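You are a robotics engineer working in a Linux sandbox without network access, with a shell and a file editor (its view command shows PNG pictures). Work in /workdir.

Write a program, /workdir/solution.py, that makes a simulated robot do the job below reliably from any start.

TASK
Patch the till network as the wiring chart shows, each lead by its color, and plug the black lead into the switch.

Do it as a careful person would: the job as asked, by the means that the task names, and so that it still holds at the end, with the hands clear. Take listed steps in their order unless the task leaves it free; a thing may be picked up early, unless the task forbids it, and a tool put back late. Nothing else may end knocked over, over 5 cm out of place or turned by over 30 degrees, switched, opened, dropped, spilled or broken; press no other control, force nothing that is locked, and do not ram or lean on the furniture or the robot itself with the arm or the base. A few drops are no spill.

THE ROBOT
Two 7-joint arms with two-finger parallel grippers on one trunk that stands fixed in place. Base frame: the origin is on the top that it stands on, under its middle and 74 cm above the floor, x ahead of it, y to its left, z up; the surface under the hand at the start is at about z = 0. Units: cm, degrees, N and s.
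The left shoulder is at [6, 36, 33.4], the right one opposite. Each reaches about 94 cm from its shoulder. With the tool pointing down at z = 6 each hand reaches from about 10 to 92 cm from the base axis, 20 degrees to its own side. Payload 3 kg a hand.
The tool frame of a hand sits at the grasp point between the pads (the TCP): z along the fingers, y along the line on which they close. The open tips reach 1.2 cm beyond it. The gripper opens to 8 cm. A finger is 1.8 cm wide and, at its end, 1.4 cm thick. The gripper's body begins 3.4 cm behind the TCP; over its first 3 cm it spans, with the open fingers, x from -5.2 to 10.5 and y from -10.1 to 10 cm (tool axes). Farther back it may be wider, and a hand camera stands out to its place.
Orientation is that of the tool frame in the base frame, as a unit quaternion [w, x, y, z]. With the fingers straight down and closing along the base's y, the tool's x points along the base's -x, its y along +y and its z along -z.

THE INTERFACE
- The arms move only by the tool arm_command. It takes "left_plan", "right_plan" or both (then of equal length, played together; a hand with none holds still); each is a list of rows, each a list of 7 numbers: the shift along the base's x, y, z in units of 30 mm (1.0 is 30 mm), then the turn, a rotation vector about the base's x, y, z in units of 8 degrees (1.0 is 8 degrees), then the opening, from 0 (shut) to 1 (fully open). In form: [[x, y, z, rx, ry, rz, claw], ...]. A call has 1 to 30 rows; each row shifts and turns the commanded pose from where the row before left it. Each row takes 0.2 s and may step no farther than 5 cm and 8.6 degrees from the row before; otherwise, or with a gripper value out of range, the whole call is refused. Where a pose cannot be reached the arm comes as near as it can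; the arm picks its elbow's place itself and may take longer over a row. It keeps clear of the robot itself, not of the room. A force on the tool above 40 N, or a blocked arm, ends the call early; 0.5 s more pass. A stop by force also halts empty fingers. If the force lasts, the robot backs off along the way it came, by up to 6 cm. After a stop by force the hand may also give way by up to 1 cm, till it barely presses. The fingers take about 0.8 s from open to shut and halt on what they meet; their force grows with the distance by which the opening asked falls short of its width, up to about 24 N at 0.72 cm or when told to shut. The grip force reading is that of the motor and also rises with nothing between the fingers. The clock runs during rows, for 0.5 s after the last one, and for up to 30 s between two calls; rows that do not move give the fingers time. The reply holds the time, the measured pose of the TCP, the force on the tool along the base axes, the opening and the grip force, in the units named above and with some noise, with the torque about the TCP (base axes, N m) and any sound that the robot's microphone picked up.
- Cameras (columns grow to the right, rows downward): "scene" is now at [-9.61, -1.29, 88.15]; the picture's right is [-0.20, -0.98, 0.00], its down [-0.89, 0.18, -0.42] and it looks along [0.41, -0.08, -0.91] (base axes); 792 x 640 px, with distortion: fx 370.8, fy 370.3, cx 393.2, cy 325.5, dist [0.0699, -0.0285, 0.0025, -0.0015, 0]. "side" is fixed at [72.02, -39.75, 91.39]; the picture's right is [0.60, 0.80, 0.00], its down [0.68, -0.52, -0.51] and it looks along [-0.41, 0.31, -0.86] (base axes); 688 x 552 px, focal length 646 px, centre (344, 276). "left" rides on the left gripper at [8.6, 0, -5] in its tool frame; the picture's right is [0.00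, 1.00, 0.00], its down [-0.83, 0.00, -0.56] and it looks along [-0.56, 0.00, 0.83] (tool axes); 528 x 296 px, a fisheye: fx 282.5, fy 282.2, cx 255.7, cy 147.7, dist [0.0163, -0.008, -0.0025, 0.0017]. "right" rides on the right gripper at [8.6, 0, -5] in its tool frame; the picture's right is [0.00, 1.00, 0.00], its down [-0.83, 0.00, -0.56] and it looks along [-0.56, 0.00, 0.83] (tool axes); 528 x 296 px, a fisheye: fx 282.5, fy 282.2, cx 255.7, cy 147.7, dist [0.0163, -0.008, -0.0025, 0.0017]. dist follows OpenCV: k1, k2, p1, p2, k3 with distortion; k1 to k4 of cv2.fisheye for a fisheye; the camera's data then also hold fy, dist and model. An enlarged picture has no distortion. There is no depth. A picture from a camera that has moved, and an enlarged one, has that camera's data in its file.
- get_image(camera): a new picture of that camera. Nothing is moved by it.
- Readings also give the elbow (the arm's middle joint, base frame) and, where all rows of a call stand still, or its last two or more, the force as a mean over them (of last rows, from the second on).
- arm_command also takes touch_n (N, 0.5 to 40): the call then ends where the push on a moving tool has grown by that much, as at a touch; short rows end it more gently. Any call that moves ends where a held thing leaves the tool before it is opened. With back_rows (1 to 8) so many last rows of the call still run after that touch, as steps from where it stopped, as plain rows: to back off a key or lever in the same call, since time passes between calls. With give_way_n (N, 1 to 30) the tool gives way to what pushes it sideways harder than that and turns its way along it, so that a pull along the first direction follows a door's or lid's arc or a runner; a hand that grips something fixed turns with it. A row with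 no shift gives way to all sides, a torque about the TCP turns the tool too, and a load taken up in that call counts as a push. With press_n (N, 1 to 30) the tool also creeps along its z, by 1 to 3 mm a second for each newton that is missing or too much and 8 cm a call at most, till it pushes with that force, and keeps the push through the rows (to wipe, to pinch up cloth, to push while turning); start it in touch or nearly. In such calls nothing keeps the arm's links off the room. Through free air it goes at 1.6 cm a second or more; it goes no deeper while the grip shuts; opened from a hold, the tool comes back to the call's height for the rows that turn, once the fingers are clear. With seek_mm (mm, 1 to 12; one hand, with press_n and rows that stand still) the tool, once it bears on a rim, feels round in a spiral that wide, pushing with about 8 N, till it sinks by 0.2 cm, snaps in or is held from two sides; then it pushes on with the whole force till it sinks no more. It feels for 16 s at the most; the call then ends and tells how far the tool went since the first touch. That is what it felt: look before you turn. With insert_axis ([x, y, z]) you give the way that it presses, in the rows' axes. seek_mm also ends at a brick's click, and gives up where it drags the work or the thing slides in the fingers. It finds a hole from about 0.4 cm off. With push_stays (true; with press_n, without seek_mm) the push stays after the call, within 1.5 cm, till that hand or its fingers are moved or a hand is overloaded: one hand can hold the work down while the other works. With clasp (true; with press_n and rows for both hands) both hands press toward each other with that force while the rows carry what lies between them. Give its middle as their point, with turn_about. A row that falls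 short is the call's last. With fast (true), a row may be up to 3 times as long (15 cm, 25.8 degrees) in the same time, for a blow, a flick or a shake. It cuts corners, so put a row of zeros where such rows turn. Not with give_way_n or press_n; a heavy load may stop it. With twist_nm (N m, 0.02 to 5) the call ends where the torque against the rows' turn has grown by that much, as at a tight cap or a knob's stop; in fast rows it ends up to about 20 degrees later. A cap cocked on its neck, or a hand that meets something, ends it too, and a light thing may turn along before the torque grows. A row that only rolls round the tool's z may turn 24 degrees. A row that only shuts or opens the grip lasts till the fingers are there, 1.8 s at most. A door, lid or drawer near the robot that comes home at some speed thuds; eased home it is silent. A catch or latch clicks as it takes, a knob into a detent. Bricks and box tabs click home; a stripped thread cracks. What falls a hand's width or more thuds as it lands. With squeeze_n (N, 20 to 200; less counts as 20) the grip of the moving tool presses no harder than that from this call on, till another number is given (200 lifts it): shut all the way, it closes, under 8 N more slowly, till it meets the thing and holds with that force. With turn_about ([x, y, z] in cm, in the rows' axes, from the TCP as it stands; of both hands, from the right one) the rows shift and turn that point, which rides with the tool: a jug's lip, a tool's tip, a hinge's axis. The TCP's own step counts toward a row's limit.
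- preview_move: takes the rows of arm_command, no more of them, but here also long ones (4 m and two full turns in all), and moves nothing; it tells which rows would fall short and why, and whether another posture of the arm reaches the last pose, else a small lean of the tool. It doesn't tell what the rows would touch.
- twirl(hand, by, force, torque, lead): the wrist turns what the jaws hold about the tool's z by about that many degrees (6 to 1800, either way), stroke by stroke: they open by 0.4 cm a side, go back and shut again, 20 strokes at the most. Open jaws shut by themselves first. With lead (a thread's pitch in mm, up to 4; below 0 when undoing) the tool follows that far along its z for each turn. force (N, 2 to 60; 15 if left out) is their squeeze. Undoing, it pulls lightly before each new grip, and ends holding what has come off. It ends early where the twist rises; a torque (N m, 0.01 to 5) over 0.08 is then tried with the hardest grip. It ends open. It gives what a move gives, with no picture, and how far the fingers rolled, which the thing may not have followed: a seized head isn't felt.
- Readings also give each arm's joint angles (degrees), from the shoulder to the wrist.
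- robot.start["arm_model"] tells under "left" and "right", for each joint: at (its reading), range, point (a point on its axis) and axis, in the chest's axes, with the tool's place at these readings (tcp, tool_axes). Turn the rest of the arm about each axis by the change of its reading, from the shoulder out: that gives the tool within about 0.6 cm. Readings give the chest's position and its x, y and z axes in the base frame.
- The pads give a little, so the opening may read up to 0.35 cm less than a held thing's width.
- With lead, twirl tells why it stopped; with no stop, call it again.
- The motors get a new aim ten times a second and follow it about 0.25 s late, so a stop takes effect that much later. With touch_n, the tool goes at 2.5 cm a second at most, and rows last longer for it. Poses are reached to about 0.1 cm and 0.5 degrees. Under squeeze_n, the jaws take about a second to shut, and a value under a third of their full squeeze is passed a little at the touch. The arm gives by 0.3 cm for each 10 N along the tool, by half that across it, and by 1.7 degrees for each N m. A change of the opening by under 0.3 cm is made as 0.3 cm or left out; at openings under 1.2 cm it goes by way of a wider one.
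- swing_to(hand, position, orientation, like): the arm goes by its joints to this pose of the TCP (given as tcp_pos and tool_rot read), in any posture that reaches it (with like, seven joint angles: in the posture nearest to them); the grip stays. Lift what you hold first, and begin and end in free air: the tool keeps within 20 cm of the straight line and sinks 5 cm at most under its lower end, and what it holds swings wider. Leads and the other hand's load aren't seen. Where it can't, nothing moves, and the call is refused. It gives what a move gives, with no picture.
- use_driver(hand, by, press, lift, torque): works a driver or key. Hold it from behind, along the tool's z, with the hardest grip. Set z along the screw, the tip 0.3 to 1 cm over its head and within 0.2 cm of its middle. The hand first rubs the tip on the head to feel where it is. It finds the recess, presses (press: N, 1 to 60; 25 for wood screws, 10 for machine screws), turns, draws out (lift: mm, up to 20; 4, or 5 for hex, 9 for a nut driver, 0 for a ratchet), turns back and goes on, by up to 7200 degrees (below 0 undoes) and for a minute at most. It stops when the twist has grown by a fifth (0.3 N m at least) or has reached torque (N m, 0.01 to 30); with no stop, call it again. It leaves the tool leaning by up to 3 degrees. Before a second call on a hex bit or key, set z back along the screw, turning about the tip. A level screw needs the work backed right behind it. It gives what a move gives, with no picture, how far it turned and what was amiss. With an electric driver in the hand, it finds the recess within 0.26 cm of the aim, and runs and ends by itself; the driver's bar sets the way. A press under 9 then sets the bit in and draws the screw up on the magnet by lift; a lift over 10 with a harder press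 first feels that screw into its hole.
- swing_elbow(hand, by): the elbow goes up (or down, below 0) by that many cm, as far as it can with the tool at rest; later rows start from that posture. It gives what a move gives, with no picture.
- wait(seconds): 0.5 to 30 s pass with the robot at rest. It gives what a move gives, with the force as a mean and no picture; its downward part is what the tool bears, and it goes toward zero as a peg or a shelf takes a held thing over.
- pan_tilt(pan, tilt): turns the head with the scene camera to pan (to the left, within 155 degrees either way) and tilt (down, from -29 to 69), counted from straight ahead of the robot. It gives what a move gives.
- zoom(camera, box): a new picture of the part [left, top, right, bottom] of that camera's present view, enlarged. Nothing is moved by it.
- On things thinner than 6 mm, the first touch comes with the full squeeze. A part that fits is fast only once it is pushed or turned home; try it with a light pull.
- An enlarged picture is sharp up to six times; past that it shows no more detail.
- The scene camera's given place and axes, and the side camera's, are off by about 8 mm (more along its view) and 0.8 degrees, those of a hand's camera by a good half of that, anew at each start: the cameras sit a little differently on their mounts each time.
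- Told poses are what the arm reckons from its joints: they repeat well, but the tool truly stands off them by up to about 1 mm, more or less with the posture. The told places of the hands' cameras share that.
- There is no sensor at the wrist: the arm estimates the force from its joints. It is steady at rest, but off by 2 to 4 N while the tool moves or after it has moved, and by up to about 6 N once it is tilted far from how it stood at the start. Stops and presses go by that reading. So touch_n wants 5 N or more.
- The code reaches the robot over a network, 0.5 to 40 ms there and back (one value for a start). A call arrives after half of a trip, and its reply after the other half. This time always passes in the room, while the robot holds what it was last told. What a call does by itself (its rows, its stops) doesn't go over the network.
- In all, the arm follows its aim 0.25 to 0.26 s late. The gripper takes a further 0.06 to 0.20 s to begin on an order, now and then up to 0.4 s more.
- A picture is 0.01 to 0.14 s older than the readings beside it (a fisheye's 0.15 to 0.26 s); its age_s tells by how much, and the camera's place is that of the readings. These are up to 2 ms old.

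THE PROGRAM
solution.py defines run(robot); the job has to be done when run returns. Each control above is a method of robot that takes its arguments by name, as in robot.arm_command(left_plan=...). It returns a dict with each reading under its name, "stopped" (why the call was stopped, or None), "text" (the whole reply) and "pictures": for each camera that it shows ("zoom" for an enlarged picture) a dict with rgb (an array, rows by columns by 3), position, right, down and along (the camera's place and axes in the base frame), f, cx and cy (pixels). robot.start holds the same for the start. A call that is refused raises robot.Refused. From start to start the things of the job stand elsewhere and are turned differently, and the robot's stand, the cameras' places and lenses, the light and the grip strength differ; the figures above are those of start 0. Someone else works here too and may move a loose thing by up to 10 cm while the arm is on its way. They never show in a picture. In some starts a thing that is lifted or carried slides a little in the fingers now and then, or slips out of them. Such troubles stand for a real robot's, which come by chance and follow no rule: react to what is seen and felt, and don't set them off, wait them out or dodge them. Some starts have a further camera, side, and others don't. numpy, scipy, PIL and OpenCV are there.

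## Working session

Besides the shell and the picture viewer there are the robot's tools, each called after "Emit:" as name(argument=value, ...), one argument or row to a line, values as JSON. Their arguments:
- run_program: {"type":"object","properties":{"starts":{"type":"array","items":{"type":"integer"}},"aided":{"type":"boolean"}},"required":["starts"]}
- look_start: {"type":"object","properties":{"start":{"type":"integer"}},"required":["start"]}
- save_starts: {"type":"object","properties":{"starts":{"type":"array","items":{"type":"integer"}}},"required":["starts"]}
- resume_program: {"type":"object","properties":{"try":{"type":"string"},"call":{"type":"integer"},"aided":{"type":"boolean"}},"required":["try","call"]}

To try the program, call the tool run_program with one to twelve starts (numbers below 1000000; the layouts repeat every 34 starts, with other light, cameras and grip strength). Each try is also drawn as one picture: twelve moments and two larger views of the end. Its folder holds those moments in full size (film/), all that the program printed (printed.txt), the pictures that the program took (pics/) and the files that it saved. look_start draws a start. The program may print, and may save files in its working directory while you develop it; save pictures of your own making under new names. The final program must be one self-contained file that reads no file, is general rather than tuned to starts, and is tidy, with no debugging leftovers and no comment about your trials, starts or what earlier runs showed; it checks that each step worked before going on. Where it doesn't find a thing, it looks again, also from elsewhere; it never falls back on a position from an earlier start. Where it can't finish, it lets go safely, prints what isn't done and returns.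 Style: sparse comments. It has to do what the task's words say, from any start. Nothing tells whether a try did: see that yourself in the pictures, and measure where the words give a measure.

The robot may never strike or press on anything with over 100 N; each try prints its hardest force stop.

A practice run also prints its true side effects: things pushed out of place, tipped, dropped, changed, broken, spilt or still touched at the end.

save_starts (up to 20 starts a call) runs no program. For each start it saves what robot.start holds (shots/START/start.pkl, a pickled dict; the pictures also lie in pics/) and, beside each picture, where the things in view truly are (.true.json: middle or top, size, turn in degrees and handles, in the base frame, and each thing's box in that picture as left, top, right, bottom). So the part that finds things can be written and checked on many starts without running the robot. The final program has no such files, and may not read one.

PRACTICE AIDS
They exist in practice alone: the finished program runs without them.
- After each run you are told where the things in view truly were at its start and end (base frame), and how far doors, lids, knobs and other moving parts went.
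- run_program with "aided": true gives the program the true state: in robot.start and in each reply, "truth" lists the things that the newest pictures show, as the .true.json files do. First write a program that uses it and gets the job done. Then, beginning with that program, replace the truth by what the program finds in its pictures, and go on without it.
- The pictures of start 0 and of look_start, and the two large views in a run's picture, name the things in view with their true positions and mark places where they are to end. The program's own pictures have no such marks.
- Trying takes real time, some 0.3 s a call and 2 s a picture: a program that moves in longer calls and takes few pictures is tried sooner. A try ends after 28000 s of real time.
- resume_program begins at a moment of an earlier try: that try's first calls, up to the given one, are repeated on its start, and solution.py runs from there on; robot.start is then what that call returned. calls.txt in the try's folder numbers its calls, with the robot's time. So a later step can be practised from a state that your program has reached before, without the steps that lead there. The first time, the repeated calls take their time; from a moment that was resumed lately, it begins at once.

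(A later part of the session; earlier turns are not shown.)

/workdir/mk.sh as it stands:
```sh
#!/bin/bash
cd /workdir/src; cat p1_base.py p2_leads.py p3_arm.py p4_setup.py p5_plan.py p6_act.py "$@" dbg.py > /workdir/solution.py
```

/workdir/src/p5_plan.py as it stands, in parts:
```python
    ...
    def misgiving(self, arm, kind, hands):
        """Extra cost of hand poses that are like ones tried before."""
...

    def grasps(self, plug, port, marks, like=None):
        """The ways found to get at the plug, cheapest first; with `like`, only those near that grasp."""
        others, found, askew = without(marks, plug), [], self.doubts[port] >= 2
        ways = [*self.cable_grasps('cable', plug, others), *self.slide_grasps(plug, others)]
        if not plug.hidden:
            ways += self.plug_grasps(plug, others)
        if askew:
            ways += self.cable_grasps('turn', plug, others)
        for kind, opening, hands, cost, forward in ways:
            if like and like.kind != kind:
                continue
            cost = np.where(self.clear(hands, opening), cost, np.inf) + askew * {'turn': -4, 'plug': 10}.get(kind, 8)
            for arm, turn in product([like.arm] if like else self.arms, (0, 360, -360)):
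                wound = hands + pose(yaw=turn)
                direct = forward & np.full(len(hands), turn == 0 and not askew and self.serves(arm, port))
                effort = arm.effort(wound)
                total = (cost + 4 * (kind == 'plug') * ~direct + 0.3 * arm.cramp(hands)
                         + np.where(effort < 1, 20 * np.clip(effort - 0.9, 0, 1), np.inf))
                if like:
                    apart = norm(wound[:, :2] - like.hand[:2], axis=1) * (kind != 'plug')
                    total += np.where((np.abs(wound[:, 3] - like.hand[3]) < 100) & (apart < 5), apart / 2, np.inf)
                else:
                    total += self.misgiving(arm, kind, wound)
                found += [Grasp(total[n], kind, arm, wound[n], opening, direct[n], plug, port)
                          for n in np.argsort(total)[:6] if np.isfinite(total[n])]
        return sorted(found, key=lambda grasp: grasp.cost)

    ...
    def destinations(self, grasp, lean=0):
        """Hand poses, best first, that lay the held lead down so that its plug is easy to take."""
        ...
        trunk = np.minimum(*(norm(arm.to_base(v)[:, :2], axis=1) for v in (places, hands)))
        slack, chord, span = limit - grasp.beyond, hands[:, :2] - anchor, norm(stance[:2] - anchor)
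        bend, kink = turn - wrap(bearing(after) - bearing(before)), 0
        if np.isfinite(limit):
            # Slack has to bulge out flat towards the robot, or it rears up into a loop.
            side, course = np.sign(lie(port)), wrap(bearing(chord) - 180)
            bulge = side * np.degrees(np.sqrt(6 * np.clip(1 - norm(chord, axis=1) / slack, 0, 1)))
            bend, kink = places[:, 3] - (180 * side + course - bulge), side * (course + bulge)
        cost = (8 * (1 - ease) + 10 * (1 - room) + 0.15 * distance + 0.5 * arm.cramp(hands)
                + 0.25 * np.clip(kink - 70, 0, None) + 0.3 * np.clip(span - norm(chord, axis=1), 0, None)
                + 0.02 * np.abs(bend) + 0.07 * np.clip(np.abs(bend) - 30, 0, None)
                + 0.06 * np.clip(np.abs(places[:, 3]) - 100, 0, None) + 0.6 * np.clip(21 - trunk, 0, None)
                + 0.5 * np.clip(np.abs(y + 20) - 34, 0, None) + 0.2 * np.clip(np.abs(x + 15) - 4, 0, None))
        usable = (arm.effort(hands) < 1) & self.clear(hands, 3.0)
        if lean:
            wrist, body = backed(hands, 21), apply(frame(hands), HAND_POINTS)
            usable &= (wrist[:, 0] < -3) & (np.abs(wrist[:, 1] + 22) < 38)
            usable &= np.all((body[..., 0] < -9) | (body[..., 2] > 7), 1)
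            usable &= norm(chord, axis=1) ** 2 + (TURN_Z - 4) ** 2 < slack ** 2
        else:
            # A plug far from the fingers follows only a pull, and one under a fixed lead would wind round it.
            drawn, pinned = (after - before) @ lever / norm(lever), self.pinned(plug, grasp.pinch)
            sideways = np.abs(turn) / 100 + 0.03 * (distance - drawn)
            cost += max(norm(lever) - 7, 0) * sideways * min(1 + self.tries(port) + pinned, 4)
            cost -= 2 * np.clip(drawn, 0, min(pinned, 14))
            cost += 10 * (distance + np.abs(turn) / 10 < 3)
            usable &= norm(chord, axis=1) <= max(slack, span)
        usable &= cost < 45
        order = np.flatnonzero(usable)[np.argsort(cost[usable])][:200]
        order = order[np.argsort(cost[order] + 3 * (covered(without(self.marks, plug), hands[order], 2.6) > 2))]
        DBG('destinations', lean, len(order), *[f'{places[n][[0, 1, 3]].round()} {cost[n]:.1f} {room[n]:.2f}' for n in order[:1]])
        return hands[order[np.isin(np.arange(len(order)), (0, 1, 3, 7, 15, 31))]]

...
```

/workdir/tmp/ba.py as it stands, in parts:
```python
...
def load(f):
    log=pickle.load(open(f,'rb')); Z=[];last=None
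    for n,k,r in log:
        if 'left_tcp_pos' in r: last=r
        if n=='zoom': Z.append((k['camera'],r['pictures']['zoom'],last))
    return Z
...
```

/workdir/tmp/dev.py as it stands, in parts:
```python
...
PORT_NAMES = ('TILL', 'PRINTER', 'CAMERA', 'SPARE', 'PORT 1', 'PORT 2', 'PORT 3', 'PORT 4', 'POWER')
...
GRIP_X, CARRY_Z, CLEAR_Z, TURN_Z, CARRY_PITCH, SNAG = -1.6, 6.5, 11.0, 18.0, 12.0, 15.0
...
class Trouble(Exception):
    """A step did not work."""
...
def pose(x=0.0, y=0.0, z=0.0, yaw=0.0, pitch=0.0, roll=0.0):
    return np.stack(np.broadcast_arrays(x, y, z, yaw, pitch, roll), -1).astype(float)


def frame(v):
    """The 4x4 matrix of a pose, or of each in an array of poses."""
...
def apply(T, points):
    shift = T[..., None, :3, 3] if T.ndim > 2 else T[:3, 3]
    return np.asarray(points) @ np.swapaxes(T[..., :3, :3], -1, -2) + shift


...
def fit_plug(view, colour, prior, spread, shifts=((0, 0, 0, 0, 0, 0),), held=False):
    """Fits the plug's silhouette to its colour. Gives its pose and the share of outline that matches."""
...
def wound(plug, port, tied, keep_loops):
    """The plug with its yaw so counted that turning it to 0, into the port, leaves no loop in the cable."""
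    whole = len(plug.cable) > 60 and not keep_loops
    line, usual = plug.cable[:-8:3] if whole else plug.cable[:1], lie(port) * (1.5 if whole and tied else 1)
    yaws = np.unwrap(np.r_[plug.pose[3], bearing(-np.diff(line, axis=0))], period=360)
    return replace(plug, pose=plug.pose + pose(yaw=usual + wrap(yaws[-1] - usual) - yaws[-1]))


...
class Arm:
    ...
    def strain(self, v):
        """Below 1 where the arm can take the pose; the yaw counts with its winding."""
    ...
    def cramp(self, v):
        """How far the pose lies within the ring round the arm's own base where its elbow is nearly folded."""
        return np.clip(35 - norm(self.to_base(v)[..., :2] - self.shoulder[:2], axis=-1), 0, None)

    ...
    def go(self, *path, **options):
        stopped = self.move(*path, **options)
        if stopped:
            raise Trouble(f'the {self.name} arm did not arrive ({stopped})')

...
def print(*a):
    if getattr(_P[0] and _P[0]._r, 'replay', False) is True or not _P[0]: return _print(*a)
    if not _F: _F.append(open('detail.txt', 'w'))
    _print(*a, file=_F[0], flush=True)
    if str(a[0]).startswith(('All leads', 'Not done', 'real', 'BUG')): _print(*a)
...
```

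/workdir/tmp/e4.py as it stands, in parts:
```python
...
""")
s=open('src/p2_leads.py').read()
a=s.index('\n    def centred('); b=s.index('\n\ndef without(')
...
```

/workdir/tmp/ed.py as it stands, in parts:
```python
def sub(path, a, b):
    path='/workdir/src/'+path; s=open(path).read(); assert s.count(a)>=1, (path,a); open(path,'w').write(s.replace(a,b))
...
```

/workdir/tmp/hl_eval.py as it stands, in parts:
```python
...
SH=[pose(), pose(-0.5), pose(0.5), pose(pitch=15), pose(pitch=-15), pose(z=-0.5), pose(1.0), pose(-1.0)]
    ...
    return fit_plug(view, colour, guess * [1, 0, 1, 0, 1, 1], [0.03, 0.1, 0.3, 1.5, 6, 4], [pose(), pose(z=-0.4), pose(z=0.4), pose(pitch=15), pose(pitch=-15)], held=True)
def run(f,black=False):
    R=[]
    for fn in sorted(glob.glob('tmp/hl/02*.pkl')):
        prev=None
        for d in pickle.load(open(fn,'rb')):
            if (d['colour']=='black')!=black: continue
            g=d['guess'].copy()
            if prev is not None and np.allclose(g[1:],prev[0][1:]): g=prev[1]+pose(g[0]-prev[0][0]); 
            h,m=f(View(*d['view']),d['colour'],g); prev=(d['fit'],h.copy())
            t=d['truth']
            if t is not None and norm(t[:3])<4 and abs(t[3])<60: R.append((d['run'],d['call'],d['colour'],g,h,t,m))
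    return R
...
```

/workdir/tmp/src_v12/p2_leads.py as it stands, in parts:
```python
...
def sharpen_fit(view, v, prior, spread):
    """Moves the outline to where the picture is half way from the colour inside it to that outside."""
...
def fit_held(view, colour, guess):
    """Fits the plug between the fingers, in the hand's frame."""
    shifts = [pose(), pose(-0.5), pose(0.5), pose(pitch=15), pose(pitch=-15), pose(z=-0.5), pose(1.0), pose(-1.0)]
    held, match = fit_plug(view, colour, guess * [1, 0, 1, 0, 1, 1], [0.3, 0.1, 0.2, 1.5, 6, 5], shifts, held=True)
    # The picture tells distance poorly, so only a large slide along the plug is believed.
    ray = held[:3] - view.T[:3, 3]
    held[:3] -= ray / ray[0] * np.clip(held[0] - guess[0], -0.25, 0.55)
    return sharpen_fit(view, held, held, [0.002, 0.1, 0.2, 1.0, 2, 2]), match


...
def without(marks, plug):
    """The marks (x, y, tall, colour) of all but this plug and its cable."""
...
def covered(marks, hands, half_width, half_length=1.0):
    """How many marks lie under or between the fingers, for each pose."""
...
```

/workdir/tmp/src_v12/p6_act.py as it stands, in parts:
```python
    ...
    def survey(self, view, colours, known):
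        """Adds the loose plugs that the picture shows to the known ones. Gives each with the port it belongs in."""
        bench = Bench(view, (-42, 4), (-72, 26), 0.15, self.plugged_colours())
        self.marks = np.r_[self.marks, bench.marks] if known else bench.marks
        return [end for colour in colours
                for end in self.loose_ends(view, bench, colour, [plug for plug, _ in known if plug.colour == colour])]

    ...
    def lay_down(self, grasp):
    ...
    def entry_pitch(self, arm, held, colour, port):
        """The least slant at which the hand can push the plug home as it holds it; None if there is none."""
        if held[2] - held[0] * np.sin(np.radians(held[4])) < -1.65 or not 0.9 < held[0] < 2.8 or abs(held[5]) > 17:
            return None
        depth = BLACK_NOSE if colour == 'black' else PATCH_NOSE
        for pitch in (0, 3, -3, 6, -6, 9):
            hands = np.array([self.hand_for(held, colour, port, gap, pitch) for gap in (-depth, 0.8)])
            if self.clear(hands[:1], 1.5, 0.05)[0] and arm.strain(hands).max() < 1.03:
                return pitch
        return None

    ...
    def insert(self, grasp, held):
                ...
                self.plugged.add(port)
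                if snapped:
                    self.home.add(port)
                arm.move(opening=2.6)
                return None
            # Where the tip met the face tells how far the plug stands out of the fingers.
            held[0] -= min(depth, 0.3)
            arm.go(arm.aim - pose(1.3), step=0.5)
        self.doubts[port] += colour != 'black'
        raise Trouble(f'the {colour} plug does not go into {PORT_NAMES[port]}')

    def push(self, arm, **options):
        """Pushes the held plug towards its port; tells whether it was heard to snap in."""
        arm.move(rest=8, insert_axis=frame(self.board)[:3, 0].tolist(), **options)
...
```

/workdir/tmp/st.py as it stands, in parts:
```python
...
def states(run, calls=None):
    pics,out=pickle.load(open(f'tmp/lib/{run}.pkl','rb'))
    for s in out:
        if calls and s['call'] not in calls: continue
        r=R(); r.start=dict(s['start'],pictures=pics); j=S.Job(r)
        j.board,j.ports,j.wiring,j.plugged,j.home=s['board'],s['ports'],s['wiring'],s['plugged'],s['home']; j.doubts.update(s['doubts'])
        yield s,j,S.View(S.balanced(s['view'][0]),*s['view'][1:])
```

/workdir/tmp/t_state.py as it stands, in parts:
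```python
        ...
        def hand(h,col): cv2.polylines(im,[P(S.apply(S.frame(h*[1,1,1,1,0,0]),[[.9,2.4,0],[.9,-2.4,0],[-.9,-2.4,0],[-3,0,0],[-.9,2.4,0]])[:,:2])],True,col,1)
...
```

```bash
cd /workdir; cat >> tmp/hl_eval.py <<'E'
E
python3 - <<'E'
import pickle,numpy as np
np.set_printoptions(precision=2,suppress=True,linewidth=200)
for n in ('v1','v1b'):
  R=pickle.load(open(f'tmp/hl_{n}.res','rb'))
  for r in R:
    e=r[4]-r[5]
    if abs(e[4])>4 or abs(e[0])>0.27 or abs(e[2])>0.2: print(r[:3],r[3][[0,2,4]],r[4][[0,2,4,5]],r[5][[0,2,4]],round(r[6],2))
E
python3 - <<'E'
import re
s=open('tmp/hl_eval.py').read()
s=s.replace("def run(f,black","""def v4(view,colour,guess):
    held, match = fit_plug(view, colour, guess * [1, 0, 1, 0, 1, 1], [0.3, 0.1, 0.2, 1.5, 6, 5], SH, held=True)
    ray = held[:3] - view.T[:3, 3]
    held[:3] -= ray / ray[0] * np.clip(held[0] - guess[0], -0.25, 0.55)
    return fit_plug(view, colour, held, [0.02, 0.1, 0.3, 1.0, 8, 2], [pose(), pose(pitch=-10)], held=True)[0],match
def v5(view,colour,guess):
    held, match = fit_plug(view, colour, guess * [1, 0, 1, 0, 1, 1], [0.3, 0.1, 0.2, 1.5, 6, 5], SH, held=True)
    ray = held[:3] - view.T[:3, 3]
    held[:3] -= ray / ray[0] * np.clip(held[0] - guess[0], -0.25, 0.55)
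    held[4] = (held[4] + guess[4]) / 2
    return fit_plug(view, colour, held, [0.02, 0.1, 0.3, 1.0, 6, 2], SH[:1]+SH[3:5], held=True)[0],match
def run(f,black""")
open('tmp/hl_eval.py','w').write(s)
E
export OMP_NUM_THREADS=1; (python3 tmp/hl_eval.py v4 v4b > tmp/o1.txt 2>&1 & python3 tmp/hl_eval.py v5 v5b > tmp/o2.txt 2>&1; wait); cat tmp/o1.txt tmp/o2.txt
```

```text
('024_start14', 203, 'green') [  1.47  -1.21 -14.86] [  1.47  -1.33 -11.59   1.05] [ 1.43 -1.29 -6.91] 0.88
('024_start16', 181, 'yellow') [ 1.62 -0.87  9.44] [ 1.62 -0.89 13.71  2.26] [ 1.56 -0.89  9.45] 0.99
('024_start19', 59, 'yellow') [ 1.54 -0.92 -6.49] [ 1.56 -0.88 -2.67  0.21] [ 1.6  -0.9  -6.76] 0.99
('024_start19', 63, 'yellow') [ 1.56 -0.88 -2.67] [ 1.6  -0.65  9.29 -1.41] [ 1.92 -0.73 18.25] 0.97
('024_start19', 104, 'yellow') [ 1.85 -0.46  4.56] [ 1.9  -0.47  8.25 -0.43] [ 1.83 -0.4   4.03] 0.99
('024_start4', 63, 'yellow') [ 1.64 -1.21 -0.17] [ 1.61 -1.59 14.35  1.03] [ 1.27 -1.58 10.74] 0.96
('024_start4', 149, 'yellow') [ 1.4  -1.31 -1.1 ] [ 1.41 -1.24 -4.31  1.66] [ 1.56 -1.27  0.25] 1.0
('024_start6', 193, 'red') [ 1.63 -0.66  0.52] [ 1.66 -0.72  4.19  1.31] [ 1.72 -0.7  -0.02] 0.95
('024_start9', 302, 'red') [  1.32  -1.53 -27.9 ] [  1.34  -2.   -36.51  -0.38] [  1.34  -1.54 -27.13] 0.88
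('029_start22', 129, 'yellow') [ 1.65 -1.15 -0.86] [ 1.66 -1.1  10.38 -0.84] [ 1.75 -1.11 -0.1 ] 0.91
('029_start30', 193, 'yellow') [ 1.64 -1.14  0.55] [ 1.06 -0.7   8.33  1.56] [ 0.75 -0.54  4.12] 0.95
('029_start32', 58, 'red') [ 1.57 -0.89 -7.06] [ 1.57 -0.78 -2.19  0.21] [ 1.53 -0.9  -6.89] 0.95
('029_start32', 164, 'yellow') [ 1.63 -0.7   0.67] [ 1.62 -0.82  4.36  0.99] [ 1.46 -0.71  0.34] 0.98
('029_start33', 88, 'red') [ 1.62 -1.26 -1.7 ] [ 1.65 -1.17 -1.59 -2.35] [ 1.87 -1.28  2.66] 1.0
('029_start33', 160, 'yellow') [ 1.53 -1.16  0.72] [ 1.42 -0.71  6.5  -0.63] [ 1.16 -0.59  0.9 ] 0.96
('029_start33', 164, 'yellow') [ 1.42 -0.71  6.5 ] [ 1.41 -0.7   6.66 -0.2 ] [ 1.1  -0.54  1.06] 1.0
('029_start33', 229, 'yellow') [ 1.62 -0.74 -0.63] [ 1.66 -0.57  4.38 -4.12] [ 1.65 -0.79  0.34] 0.98
('029_start21', 354, 'black') [ 0.92 -0.5   8.23] [ 0.96 -0.41  2.   -0.29] [ 1.22 -0.57  9.57] 0.95
('029_start7', 309, 'black') [ 1.52 -0.63 -2.76] [ 1.52 -0.4   3.97 -1.25] [ 1.42 -0.65 -0.  ] 0.55
v4 291 mean [ 0.01  0.02 -0.01 -0.26  0.43  0.72  0.01  0.01 -0.  ] 
   std [0.1  0.09 0.07 0.61 2.3  3.1  0.1  0.09 0.09] pitch>5: 7 tipz>.25 5 match<.6 0 81
v4b 43 mean [ 0.04  0.01  0.02 -0.13 -0.48  0.04  0.04  0.01  0.01] 
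   std [0.08 0.07 0.07 0.35 1.68 0.54 0.08 0.08 0.08] pitch>5: 2 tipz>.25 2 match<.6 3 13
v5 291 mean [ 0.01  0.02 -0.01 -0.26  0.24  0.71  0.01  0.01 -0.01] 
   std [0.1  0.09 0.06 0.61 1.92 3.09 0.1  0.09 0.07] pitch>5: 7 tipz>.25 3 match<.6 0 82
v5b 43 mean [ 0.04  0.01  0.02 -0.13 -0.53  0.04  0.04  0.01  0.01] 
   std [0.08 0.07 0.07 0.37 1.59 0.54 0.08 0.08 0.07] pitch>5: 1 tipz>.25 2 match<.6 3 14
```

```bash
cd /workdir; python3 - <<'E'
import sys; sys.path.insert(0,'tmp')
from ed import *
sub('src/p2_leads.py',"""    return sharpen_fit(view, held, held, [0.002, 0.1, 0.2, 1.0, 2, 2]), match
""","""    held[4] = (held[4] + guess[4]) / 2
    shifts = [pose(), pose(pitch=-10), pose(pitch=10)]
    return fit_plug(view, colour, held, [0.02, 0.1, 0.3, 1.0, 6, 2], shifts, held=True)[0], match
""")
sub('src/p6_act.py',"arm.strain(hands).max() < 1.03","arm.strain(hands).max() < 1.01")
E
./mk.sh; cat > tmp/t_c.py <<'E'
from st import *
from util import *
run,c=sys.argv[1].split('/'); 
for s,j,v in states(run,[int(c)]):
    ends=j.survey(v,[sys.argv[2]],[])
    for plug,port in ends:
        others=S.without(j.marks,plug); print(plug.pose,port,plug.hidden)
        spot=S.apply(S.frame(plug.pose),[S.GRIP_X,0,0]); lv=S.pose(*spot,plug.pose[3])[None]
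        print('under',S.covered(others,lv,0.8),'beside',S.covered(others,lv,2.6),'tall',S.covered(others[others[:,2]>0],lv,2.6))
        seen=set()
        for g in j.grasps(plug,port,j.marks):
            k=(g.kind,g.arm.name,g.direct,g.opening)
            if k not in seen: seen.add(k); print(round(g.cost,1),k,g.hand)
E
for c in 489 545 1045; do python3 tmp/t_c.py 039_start1047/$c yellow; done; grep -n "self.marks = \|def without" -B1 -A14 src/p2_leads.py | sed -n 1,80p
```

```text
[ -9.75 -12.98   0.7   85.     0.     0.  ] 0 0
under [0] beside [39] tall [35]
11.1 ('cable', 'right', np.False_, 2.0) [-12.69 -35.68   1.26  78.24   0.     0.  ]
12.0 ('cable', 'left', np.False_, 2.0) [ -12.01  -39.54    1.26 -240.5     0.      0.  ]
13.1 ('cable', 'right', np.False_, 1.3) [-12.69 -35.68   1.26  78.24   0.     0.  ]
14.0 ('cable', 'left', np.False_, 1.3) [ -12.01  -39.54    1.26 -240.5     0.      0.  ]
30.5 ('plug', 'right', np.True_, 3.0) [ -9.98 -14.76   1.75  85.    14.    -5.  ]
31.0 ('plug', 'right', np.True_, 2.2) [ -9.98 -14.76   1.72  85.    14.    -5.  ]
35.1 ('plug', 'right', np.False_, 3.0) [ -9.97 -14.7    1.71 265.   -10.     5.  ]
35.7 ('plug', 'right', np.False_, 2.2) [ -9.97 -14.69   1.68 265.   -10.     5.  ]
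40.0 ('plug', 'left', np.False_, 3.0) [-10.   -14.87   1.8  -95.   -20.     5.  ]
40.5 ('plug', 'left', np.False_, 2.2) [-10.   -14.86   1.77 -95.   -20.     5.  ]
[-10.16 -16.68   0.7   98.     0.     0.  ] 0 0
under [0] beside [30] tall [19]
10.3 ('cable', 'right', np.False_, 2.0) [-12.1  -37.29   1.26  70.25   0.     0.  ]
11.3 ('cable', 'left', np.False_, 2.0) [ -12.1   -37.29    1.26 -109.75    0.      0.  ]
12.3 ('cable', 'right', np.False_, 1.3) [-12.1  -37.29   1.26  70.25   0.     0.  ]
13.3 ('cable', 'left', np.False_, 1.3) [ -12.1   -37.29    1.26 -109.75    0.      0.  ]
24.2 ('plug', 'right', np.True_, 2.2) [-10.04 -18.28   2.06  98.     0.    -5.  ]
29.6 ('plug', 'right', np.True_, 3.0) [ -9.99 -18.27   1.58  98.     0.    -5.  ]
35.1 ('plug', 'left', np.False_, 2.2) [ -9.99 -18.4    1.68 -82.   -10.     5.  ]
38.9 ('plug', 'left', np.False_, 3.0) [ -9.99 -18.41   1.71 -82.   -10.     5.  ]
[-13.33  -5.93   0.7  103.33   0.     0.  ] 0 0
under [0] beside [56] tall [0]
12.3 ('cable', 'right', np.False_, 2.0) [-12.38 -31.79   1.26  54.58   0.     0.  ]
13.1 ('cable', 'left', np.False_, 2.0) [ -13.01  -34.53    1.26 -232.67    0.      0.  ]
14.3 ('cable', 'right', np.False_, 1.3) [-12.38 -31.79   1.26  54.58   0.     0.  ]
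15.1 ('cable', 'left', np.False_, 1.3) [ -13.01  -34.53    1.26 -232.67    0.      0.  ]
45.5 ('plug', 'left', np.False_, 3.0) [-12.84  -8.02   1.89 -76.67 -30.     0.  ]
46.1 ('plug', 'left', np.False_, 2.2) [-12.76  -7.95   1.8  -76.67 -30.    -5.  ]
49.7 ('slide', 'right', np.False_, 0.0) [ -9.68 -18.07   1.27  20.    15.     0.  ]
226-                      for plug in self.plugs[colour]]
227:        self.marks = np.concatenate(marks)
228-
229-    def at(self, image, xy, order=0):
230-        return ndi.map_coordinates(image, np.moveaxis((xy - self.corner) / self.cell, -1, 0), order=order)
231-
232-    def find_plugs(self, colour):
233-        """The plugs of that colour, best first."""
234-        own = self.masks[colour]
235-        # Where another lead lies on top, it is taken as half likely to hide this one.
236-        mask = np.maximum(own, 0.5 * np.max([self.masks[c] for c in PATCH_COLOURS], 0))
237-        dense = ndi.uniform_filter(mask, int(1.5 / self.cell) | 1) > 0.62
238-        dense &= ndi.uniform_filter(own, int(1.5 / self.cell) | 1) > 0.3
239-        stride = max(1, round(0.15 / self.cell))
240-        middles = np.argwhere(dense[::stride, ::stride]) * stride * self.cell + self.corner
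241-        if not len(middles):
--
298-
299:def without(marks, plug):
300-    """The marks (x, y, tall, colour) of all but this plug and its cable."""
301-    local = apply(inv(frame(plug.pose * [1, 1, 0, 1, 0, 0])), marks[:, :3] * [1, 1, 0])
302-    body = (np.abs(local[:, 0] + 1.3) < 3.3) & (np.abs(local[:, 1]) < 1.6)
303-    cable = cKDTree(plug.cable).query(marks[:, :2], distance_upper_bound=0.9)[0] < 0.9
304-    colours = np.array(COLOURS)[marks[:, 3].astype(int)]
305-    return marks[~((body | cable) & (colours == plug.colour) | body & (colours == 'black'))]
306-
307-
308-def covered(marks, hands, half_width, half_length=1.0):
309-    """How many marks lie under or between the fingers, for each pose."""
310-    counts = np.zeros(len(hands), int)
311-    if len(marks):
312-        near = cKDTree(marks[:, :2]).query_ball_point(hands[:, :2], np.hypot(half_length, half_width))
313-        for n, hand in enumerate(hands):Traceback (most recent call last):
  File "<stdin>", line 3, in <module>
  File "/workdir/tmp/ed.py", line 2, in sub
    path='/workdir/src/'+path; s=open(path).read(); assert s.count(a)>=1, (path,a); open(path,'w').write(s.replace(a,b))
                                 ~~~~^^^^^^
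FileNotFoundError: [Errno 2] No such file or directory: '/workdir/src/src/p2_leads.py'
```

```bash
cd /workdir; python3 - <<'E'
import sys; sys.path.insert(0,'tmp')
from ed import *
sub('p2_leads.py',"""    return sharpen_fit(view, held, held, [0.002, 0.1, 0.2, 1.0, 2, 2]), match
""","""    held[4] = (held[4] + guess[4]) / 2
    shifts = [pose(), pose(pitch=-10), pose(pitch=10)]
    return fit_plug(view, colour, held, [0.02, 0.1, 0.3, 1.0, 6, 2], shifts, held=True)[0], match
""")
sub('p6_act.py',"arm.strain(hands).max() < 1.03","arm.strain(hands).max() < 1.01")
E
./mk.sh; sed -n 186,300p src/p2_leads.py
```

```text
    rays = line[steps] + across[steps] * shift[:, None] - camera
    normals = np.cross(rays, np.gradient(rays, axis=0))
    width *= np.abs(np.sum(normals * across[steps], 1)) / norm(normals, axis=1)
    heights = camera[2] + rays[:, 2] * CABLE / width
    heights = np.interp(heights, [1.3, 2, 8], [FLAT, 2, 8]) if plug.colour != 'black' else line[steps, 2]
    heights = ndi.gaussian_filter1d(heights, 1.5, mode='nearest')
    points = camera + rays * ((heights - camera[2]) / rays[:, 2])[:, None]
    steps, kept = np.unique(cKDTree(plug.cable).query(points[:, :2])[1], return_index=True)
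    moves = points[kept] - line[steps]
    line += np.stack([np.interp(np.arange(len(line)), steps, move) for move in moves.T], 1)
    return replace(plug, pose=plug.pose + pose(*moves[0, :2]), cable=line[:, :2], heights=line[:, 2])


class Bench:
    """The leads that one picture shows, seen from straight above."""

    def __init__(self, view, xs, ys, cell, plugged):
        self.cell, self.corner = cell, np.array([xs[0], ys[0]])
        points = grid(np.arange(*xs, cell), np.arange(*ys, cell), [0.6])[:, :, 0]
        pixels = view.project(points)
        seen = view.shows(pixels) & ~((points[..., 0] > 0.2) & (np.abs(points[..., 1] + 26.1) < 32.5))
        tints = {colour: ndi.map_coordinates(tint(view.rgb, colour), np.moveaxis(pixels, -1, 0)[::-1], order=1)
                 for colour in COLOURS + ('grey',)}
        # Wide grey areas are the robot itself.
        tints['black'][ndi.maximum_filter(ndi.minimum_filter(tints['grey'] > 0, int(3.5 / cell)), int(4.5 / cell))] = -1
        masks = {colour: (tints[colour] > 0) & seen for colour in COLOURS}
        # The blurred edge between green and wood looks yellow, and the shade beside a lead black.
        masks['yellow'] &= ~ndi.maximum_filter(masks['green'], 3)
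        masks['black'] &= ~ndi.maximum_filter(np.any([masks[c] for c in PATCH_COLOURS], 0), int(0.7 / cell) | 1)
        masks['black'] &= norm(points[..., :2] - SUPPLY_EXIT[:2], axis=-1) < BLACK_LENGTH
        self.masks = {colour: mask.astype(np.float32) for colour, mask in masks.items()}
        self.cord = ((tints['black'] > -0.1) & seen).astype(np.float32)
        self.shown = view.shows(pixels).astype(np.float32)
        self.plugs = {colour: self.find_plugs(colour) for colour in COLOURS}
        masks['black'] &= (points[..., 0] < -1.8) | (points[..., 1] < -47)
        marks, nose = [], block(np.arange(0, 1.2, cell), np.arange(-0.5, 0.55, cell), [0])
        for n, colour in enumerate(COLOURS):
            mask = ndi.binary_opening(masks[colour], np.ones((2, 2)))
            tall = ndi.uniform_filter(self.masks[colour], int(1.1 / cell) | 1) > 0.85
            tall = ndi.maximum_filter(tall, int(1.4 / cell) | 1) | ((points[..., 0] > -9) & (colour in plugged))
            marks.append(np.c_[points[mask][:, :2], tall[mask], np.full(mask.sum(), n)])
            marks += [np.c_[apply(frame(plug.pose), nose)[:, :2], np.tile([1, n], (len(nose), 1))]
                      for plug in self.plugs[colour]]
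        self.marks = np.concatenate(marks)

    def at(self, image, xy, order=0):
        return ndi.map_coordinates(image, np.moveaxis((xy - self.corner) / self.cell, -1, 0), order=order)

    def find_plugs(self, colour):
        """The plugs of that colour, best first."""
        own = self.masks[colour]
        # Where another lead lies on top, it is taken as half likely to hide this one.
        mask = np.maximum(own, 0.5 * np.max([self.masks[c] for c in PATCH_COLOURS], 0))
        dense = ndi.uniform_filter(mask, int(1.5 / self.cell) | 1) > 0.62
        dense &= ndi.uniform_filter(own, int(1.5 / self.cell) | 1) > 0.3
        stride = max(1, round(0.15 / self.cell))
        middles = np.argwhere(dense[::stride, ::stride]) * stride * self.cell + self.corner
        if not len(middles):
            return []
        middles = middles[::1 + len(middles) // 3000]
        half = BODY / 2
        regions = [(0.7, block(np.linspace(0.2 - half, half - 0.2, 6), [-0.55, -0.2, 0.2, 0.55], [0])),
                   (0.3, block(-half - np.linspace(0.3, 1.8, 6), [0], [0])),
                   (-0.35, block(half + np.linspace(0.45, 1.2, 3), [-0.4, 0, 0.4], [0])),
                   (-0.35, block(np.linspace(-half, half, 5), [-1.3, 1.3], [0])),
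                   (-0.3, block(-half - np.linspace(0.6, 1.4, 3), [-0.85, 0.85], [0]))]
        yaws = np.arange(-180, 180, 5.0)
        score = sum(weight * self.at(mask if weight > 0 else own,
                                     middles[:, None, None] + apply(frame(pose(yaw=yaws)), region)[..., :2]).mean(2)
                    for weight, region in regions)
        found = []
        while score.max() > 0.66 and len(found) < 6:
            i = score.max(1).argmax()
            near = norm(middles - middles[i], axis=1) < 2.2
            rows, columns = np.nonzero((score > score.max() - 0.03) & near[:, None])
            yaw = bearing(heading(yaws[columns]).mean(0))
            front = middles[rows].mean(0) + half * heading(yaw)
            cable = self.trace(colour, front + TAIL * heading(yaw), yaw + 180)
            if len(cable) > 3 or not self.at(self.shown, front[None] + (TAIL - 2.5) * heading(yaw))[0]:
                found.append((score.max() + 0.01 * min(len(cable), 40), Plug(colour, pose(*front, 0.7, yaw), cable)))
            score[near] = 0
        return [plug for _, plug in sorted(found, key=lambda item: -item[0])]

    def trace(self, colour, start, yaw):
        """Follows a cable in steps of 0.5 cm, across short gaps and along under other leads."""
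        own = self.cord if colour == 'black' else self.masks[colour]
        cover = np.max([self.masks[c] for c in PATCH_COLOURS if c != colour], 0)
        own, cover = (ndi.gaussian_filter(mask, 0.22 / self.cell) for mask in (own, cover))
        turns, points = np.arange(-24.0, 25, 3), [start]

        def best_turn(mask, point, yaw):
            ahead = point + heading(yaw + turns)[:, None] * np.array([0.6, 1.1, 1.6])[:, None]
            score = self.at(mask, ahead, 1).mean(1) - 0.001 * np.abs(turns)
            return turns[score.argmax()] if score.max() >= 0.2 else None

        def onward(point, yaw, guide, steps):
            """The steps up to where the cable shows next, and its bearing there."""
            path = []
            for _ in range(steps):
                turn = best_turn(own, point, yaw)
                yaw += (best_turn(guide, point, yaw) or 0) if turn is None else turn
                point = point + 0.5 * heading(yaw)
                path.append(point)
                if turn is not None:
                    return path, yaw
            return None

        while len(points) < cable_steps(colour):
            found = onward(points[-1], yaw, own, 8) or len(points) > 6 and onward(points[-1], yaw, cover, 20)
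            if not found:
                break
            points, yaw = points + found[0], found[1]
        return np.array(points[:cable_steps(colour)])
```

```bash
cd /workdir; python3 - <<'E'
import sys; sys.path.insert(0,'tmp')
from ed import *
sub('p5_plan.py',"""    def grasps(self, plug, port, marks, like=None):
""","""    def futile(self, plug, port):
        \"\"\"The earlier grasps that were to move the plug, yet left it about where it lay.\"\"\"
        return [tried for tried, _ in self.history
                if tried.port == port and not tried.direct and norm(tried.plug.pose[:2] - plug.pose[:2]) < 4]

    def grasps(self, plug, port, marks, like=None):
""")
sub('p5_plan.py',"""                    total += self.misgiving(arm, kind, wound)
""","""                    total += self.misgiving(arm, kind, wound)
                    total += sum(5 * ~direct * (norm(wound[:, :2] - tried.hand[:2], axis=1) < 12)
                                 for tried in self.futile(plug, port) if tried.kind == kind)
""")
sub('p5_plan.py',"""        usable &= cost < 45
""","""        usable &= cost < 45
        cost += 10 * len(self.futile(plug, port)) * (1 - ease)
""")
sub('p6_act.py',"""        self.doubts[port] += colour != 'black'
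        raise Trouble(f'the {colour} plug does not go into {PORT_NAMES[port]}')
""","""        self.doubts[port] += colour != 'black'
        print(f'the {colour} plug does not go into {PORT_NAMES[port]}; setting it down to take it afresh')
        arm.go(above, step=1, touch_n=SNAG)
        return self.lay_down(grasp)
""")
E
./mk.sh; cat > tmp/t_d.py <<'E'
from st import *
from util import *
from dataclasses import replace
for s,j,v in states('039_start1047',[1017,1016,1018,1045]):
    ends=j.survey(v,['green'],[]); plug,port=ends[0]
    p=S.pose(-11.3,14.3,.7,76.3) if s['call']<1040 else S.pose(-5,14.3,.7,83)
    plug=replace(plug,pose=p,hidden=0)
    for k in range(3):
        g=[g for g in j.grasps(plug,port,j.marks) if g.kind=='plug'][0]; print(g.cost,g.hand, j.grasps(plug,port,j.marks)[0].kind)
        print(j.destinations(g)[:6]); j.history.append((g,2))
E
python3 tmp/t_d.py
```

```text
10.445368646491225 [-11.63  12.96   1.57  76.3  -20.     0.  ] plug
 destinations 0 200 [-5. 14. 91.] 24.3 0.00
[[ -4.97  12.62   1.57  91.3  -20.     0.  ]
 [ -6.97  12.62   1.57  91.3  -20.     0.  ]
 [ -5.33  12.66   1.57  76.3  -20.     0.  ]
 [ -5.66  12.79   1.57  61.3  -20.     0.  ]
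 [ -5.66  10.79   1.57  61.3  -20.     0.  ]
 [ -9.66  10.79   1.57  61.3  -20.     0.  ]]
15.538403912156975 [ -11.65   12.88    1.51 -103.7    14.      0.  ] cable
 destinations 0 200 [-11. -18.  16.] 25.8 0.52
[[ -12.4   -18.41    1.51 -163.7    14.      0.  ]
 [ -12.46  -18.03    1.51 -178.7    14.      0.  ]
 [ -14.46  -18.03    1.51 -178.7    14.      0.  ]
 [ -12.4   -20.41    1.51 -163.7    14.      0.  ]
 [ -14.42  -19.65    1.51 -193.7    14.      0.  ]
 [ -14.4   -24.41    1.51 -163.7    14.      0.  ]]
22.445368646491225 [-11.63  12.96   1.57  76.3  -20.     0.  ] cable
 destinations 0 200 [-11. -18.  16.] 25.7 0.52
[[-12.32 -18.39   1.57  16.3  -20.     0.  ]
 [-12.38 -18.03   1.57   1.3  -20.     0.  ]
 [-12.32 -16.39   1.57  16.3  -20.     0.  ]
 [-14.38 -20.03   1.57   1.3  -20.     0.  ]
 [-14.32 -22.39   1.57  16.3  -20.     0.  ]
 [-16.32 -24.39   1.57  16.3  -20.     0.  ]]
7.047687348076179 [ -5.19  12.77   1.43 -97.     7.     0.  ] plug
 destinations 0 200 [-7. 14. 98.] 24.0 -0.00
[[  -6.79   12.47    1.43  -82.      7.      0.  ]
 [  -4.4    12.58    1.43  -67.      7.      0.  ]
 [  -7.58   12.57    1.43 -112.      7.      0.  ]
 [  -9.58   12.57    1.43 -112.      7.      0.  ]
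 [  -5.19    8.47    1.43  -97.      7.      0.  ]
 [ -12.42  -22.6     1.43 -157.      7.      0.  ]]
12.341736038652598 [ -5.18  12.8    1.47  83.   -10.     0.  ] cable
 destinations 0 200 [-11. -18.   8.] 26.1 0.45
[[-12.49 -18.21   1.47   8.   -10.     0.  ]
 [-14.49 -20.21   1.47   8.   -10.     0.  ]
 [-12.5  -19.82   1.47  -7.   -10.     0.  ]
 [-14.39 -22.59   1.47  23.   -10.     0.  ]
 [-16.39 -24.59   1.47  23.   -10.     0.  ]
 [-12.5  -17.82   1.47  -7.   -10.     0.  ]]
19.04768734807618 [ -5.19  12.77   1.43 -97.     7.     0.  ] cable
 destinations 0 200 [-11. -20.   8.] 28.2 0.61
[[ -12.53  -20.21    1.43 -172.      7.      0.  ]
 [ -12.53  -19.81    1.43 -187.      7.      0.  ]
 [ -12.43  -19.42    1.43 -202.      7.      0.  ]
 [ -16.42  -24.6     1.43 -157.      7.      0.  ]
 [ -14.53  -23.81    1.43 -187.      7.      0.  ]
 [ -20.05  -43.21    1.43  -52.      7.      0.  ]]
```

```bash
cd /workdir; python3 - <<'E'
import sys; sys.path.insert(0,'tmp')
from ed import *
sub('p5_plan.py',"""        cost = (8 * (1 - ease) + 10 * (1 - room) + 0.15 * distance + 0.5 * arm.cramp(hands)
                + 0.25 * np.clip(kink - 70, 0, None) + 0.3 * np.clip(span - norm(chord, axis=1), 0, None)
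""","""        cost = (0.15 * distance + 0.5 * arm.cramp(hands)
                + 0.25 * np.clip(kink - 70, 0, None) + 0.3 * np.clip(span - norm(chord, axis=1), 0, None)
""")
sub('p5_plan.py',"""        usable &= cost < 45
        cost += 10 * len(self.futile(plug, port)) * (1 - ease)
""","""        usable &= cost < 38
        cost += (12 + 10 * len(self.futile(plug, port))) * (1 - ease) + 10 * (1 - room)
""")
E
./mk.sh; python3 tmp/t_d.py | grep destinations; cp -r src tmp/src_v13
```

```text
 destinations 0 200 [-11. -18.  16.] 25.7 0.52
 destinations 0 200 [-11. -18.  16.] 25.8 0.52
 destinations 0 200 [-11. -18.  16.] 25.7 0.52
 destinations 0 200 [-7. 14. 98.] 28.0 -0.00
 destinations 0 200 [-11. -18.   8.] 26.1 0.45
 destinations 0 200 [-11. -20.   8.] 28.2 0.61
```

```bash
cd /workdir; sed -i 's/usable &= cost < 38/usable \&= cost < 42/' src/p5_plan.py; ./mk.sh; cp src/*.py tmp/src_v13/; grep -n "cost < 42" solution.py; cat tmp/sum.sh
```

```text
1255:        usable &= cost < 42
#!/bin/bash
# condensed log
grep -vE '^\[[0-9]+ [0-9]+s\] +(option|fit|plan|down|held|in port|push|adjust|scene fix|plugged)|it sank and|did not arrive' $(ls runs/$1/detail.txt 2>/dev/null || echo runs/$1/printed.txt) | sed -E 's/np\.float64|np\.|array//g; s/ +/ /g; s/; looking again//; s/stopped in row//; s/\(the readings.*//; s/\] \[[-0-9. ]*\] err.*/]/' | cut -c1-${2:-150}
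```

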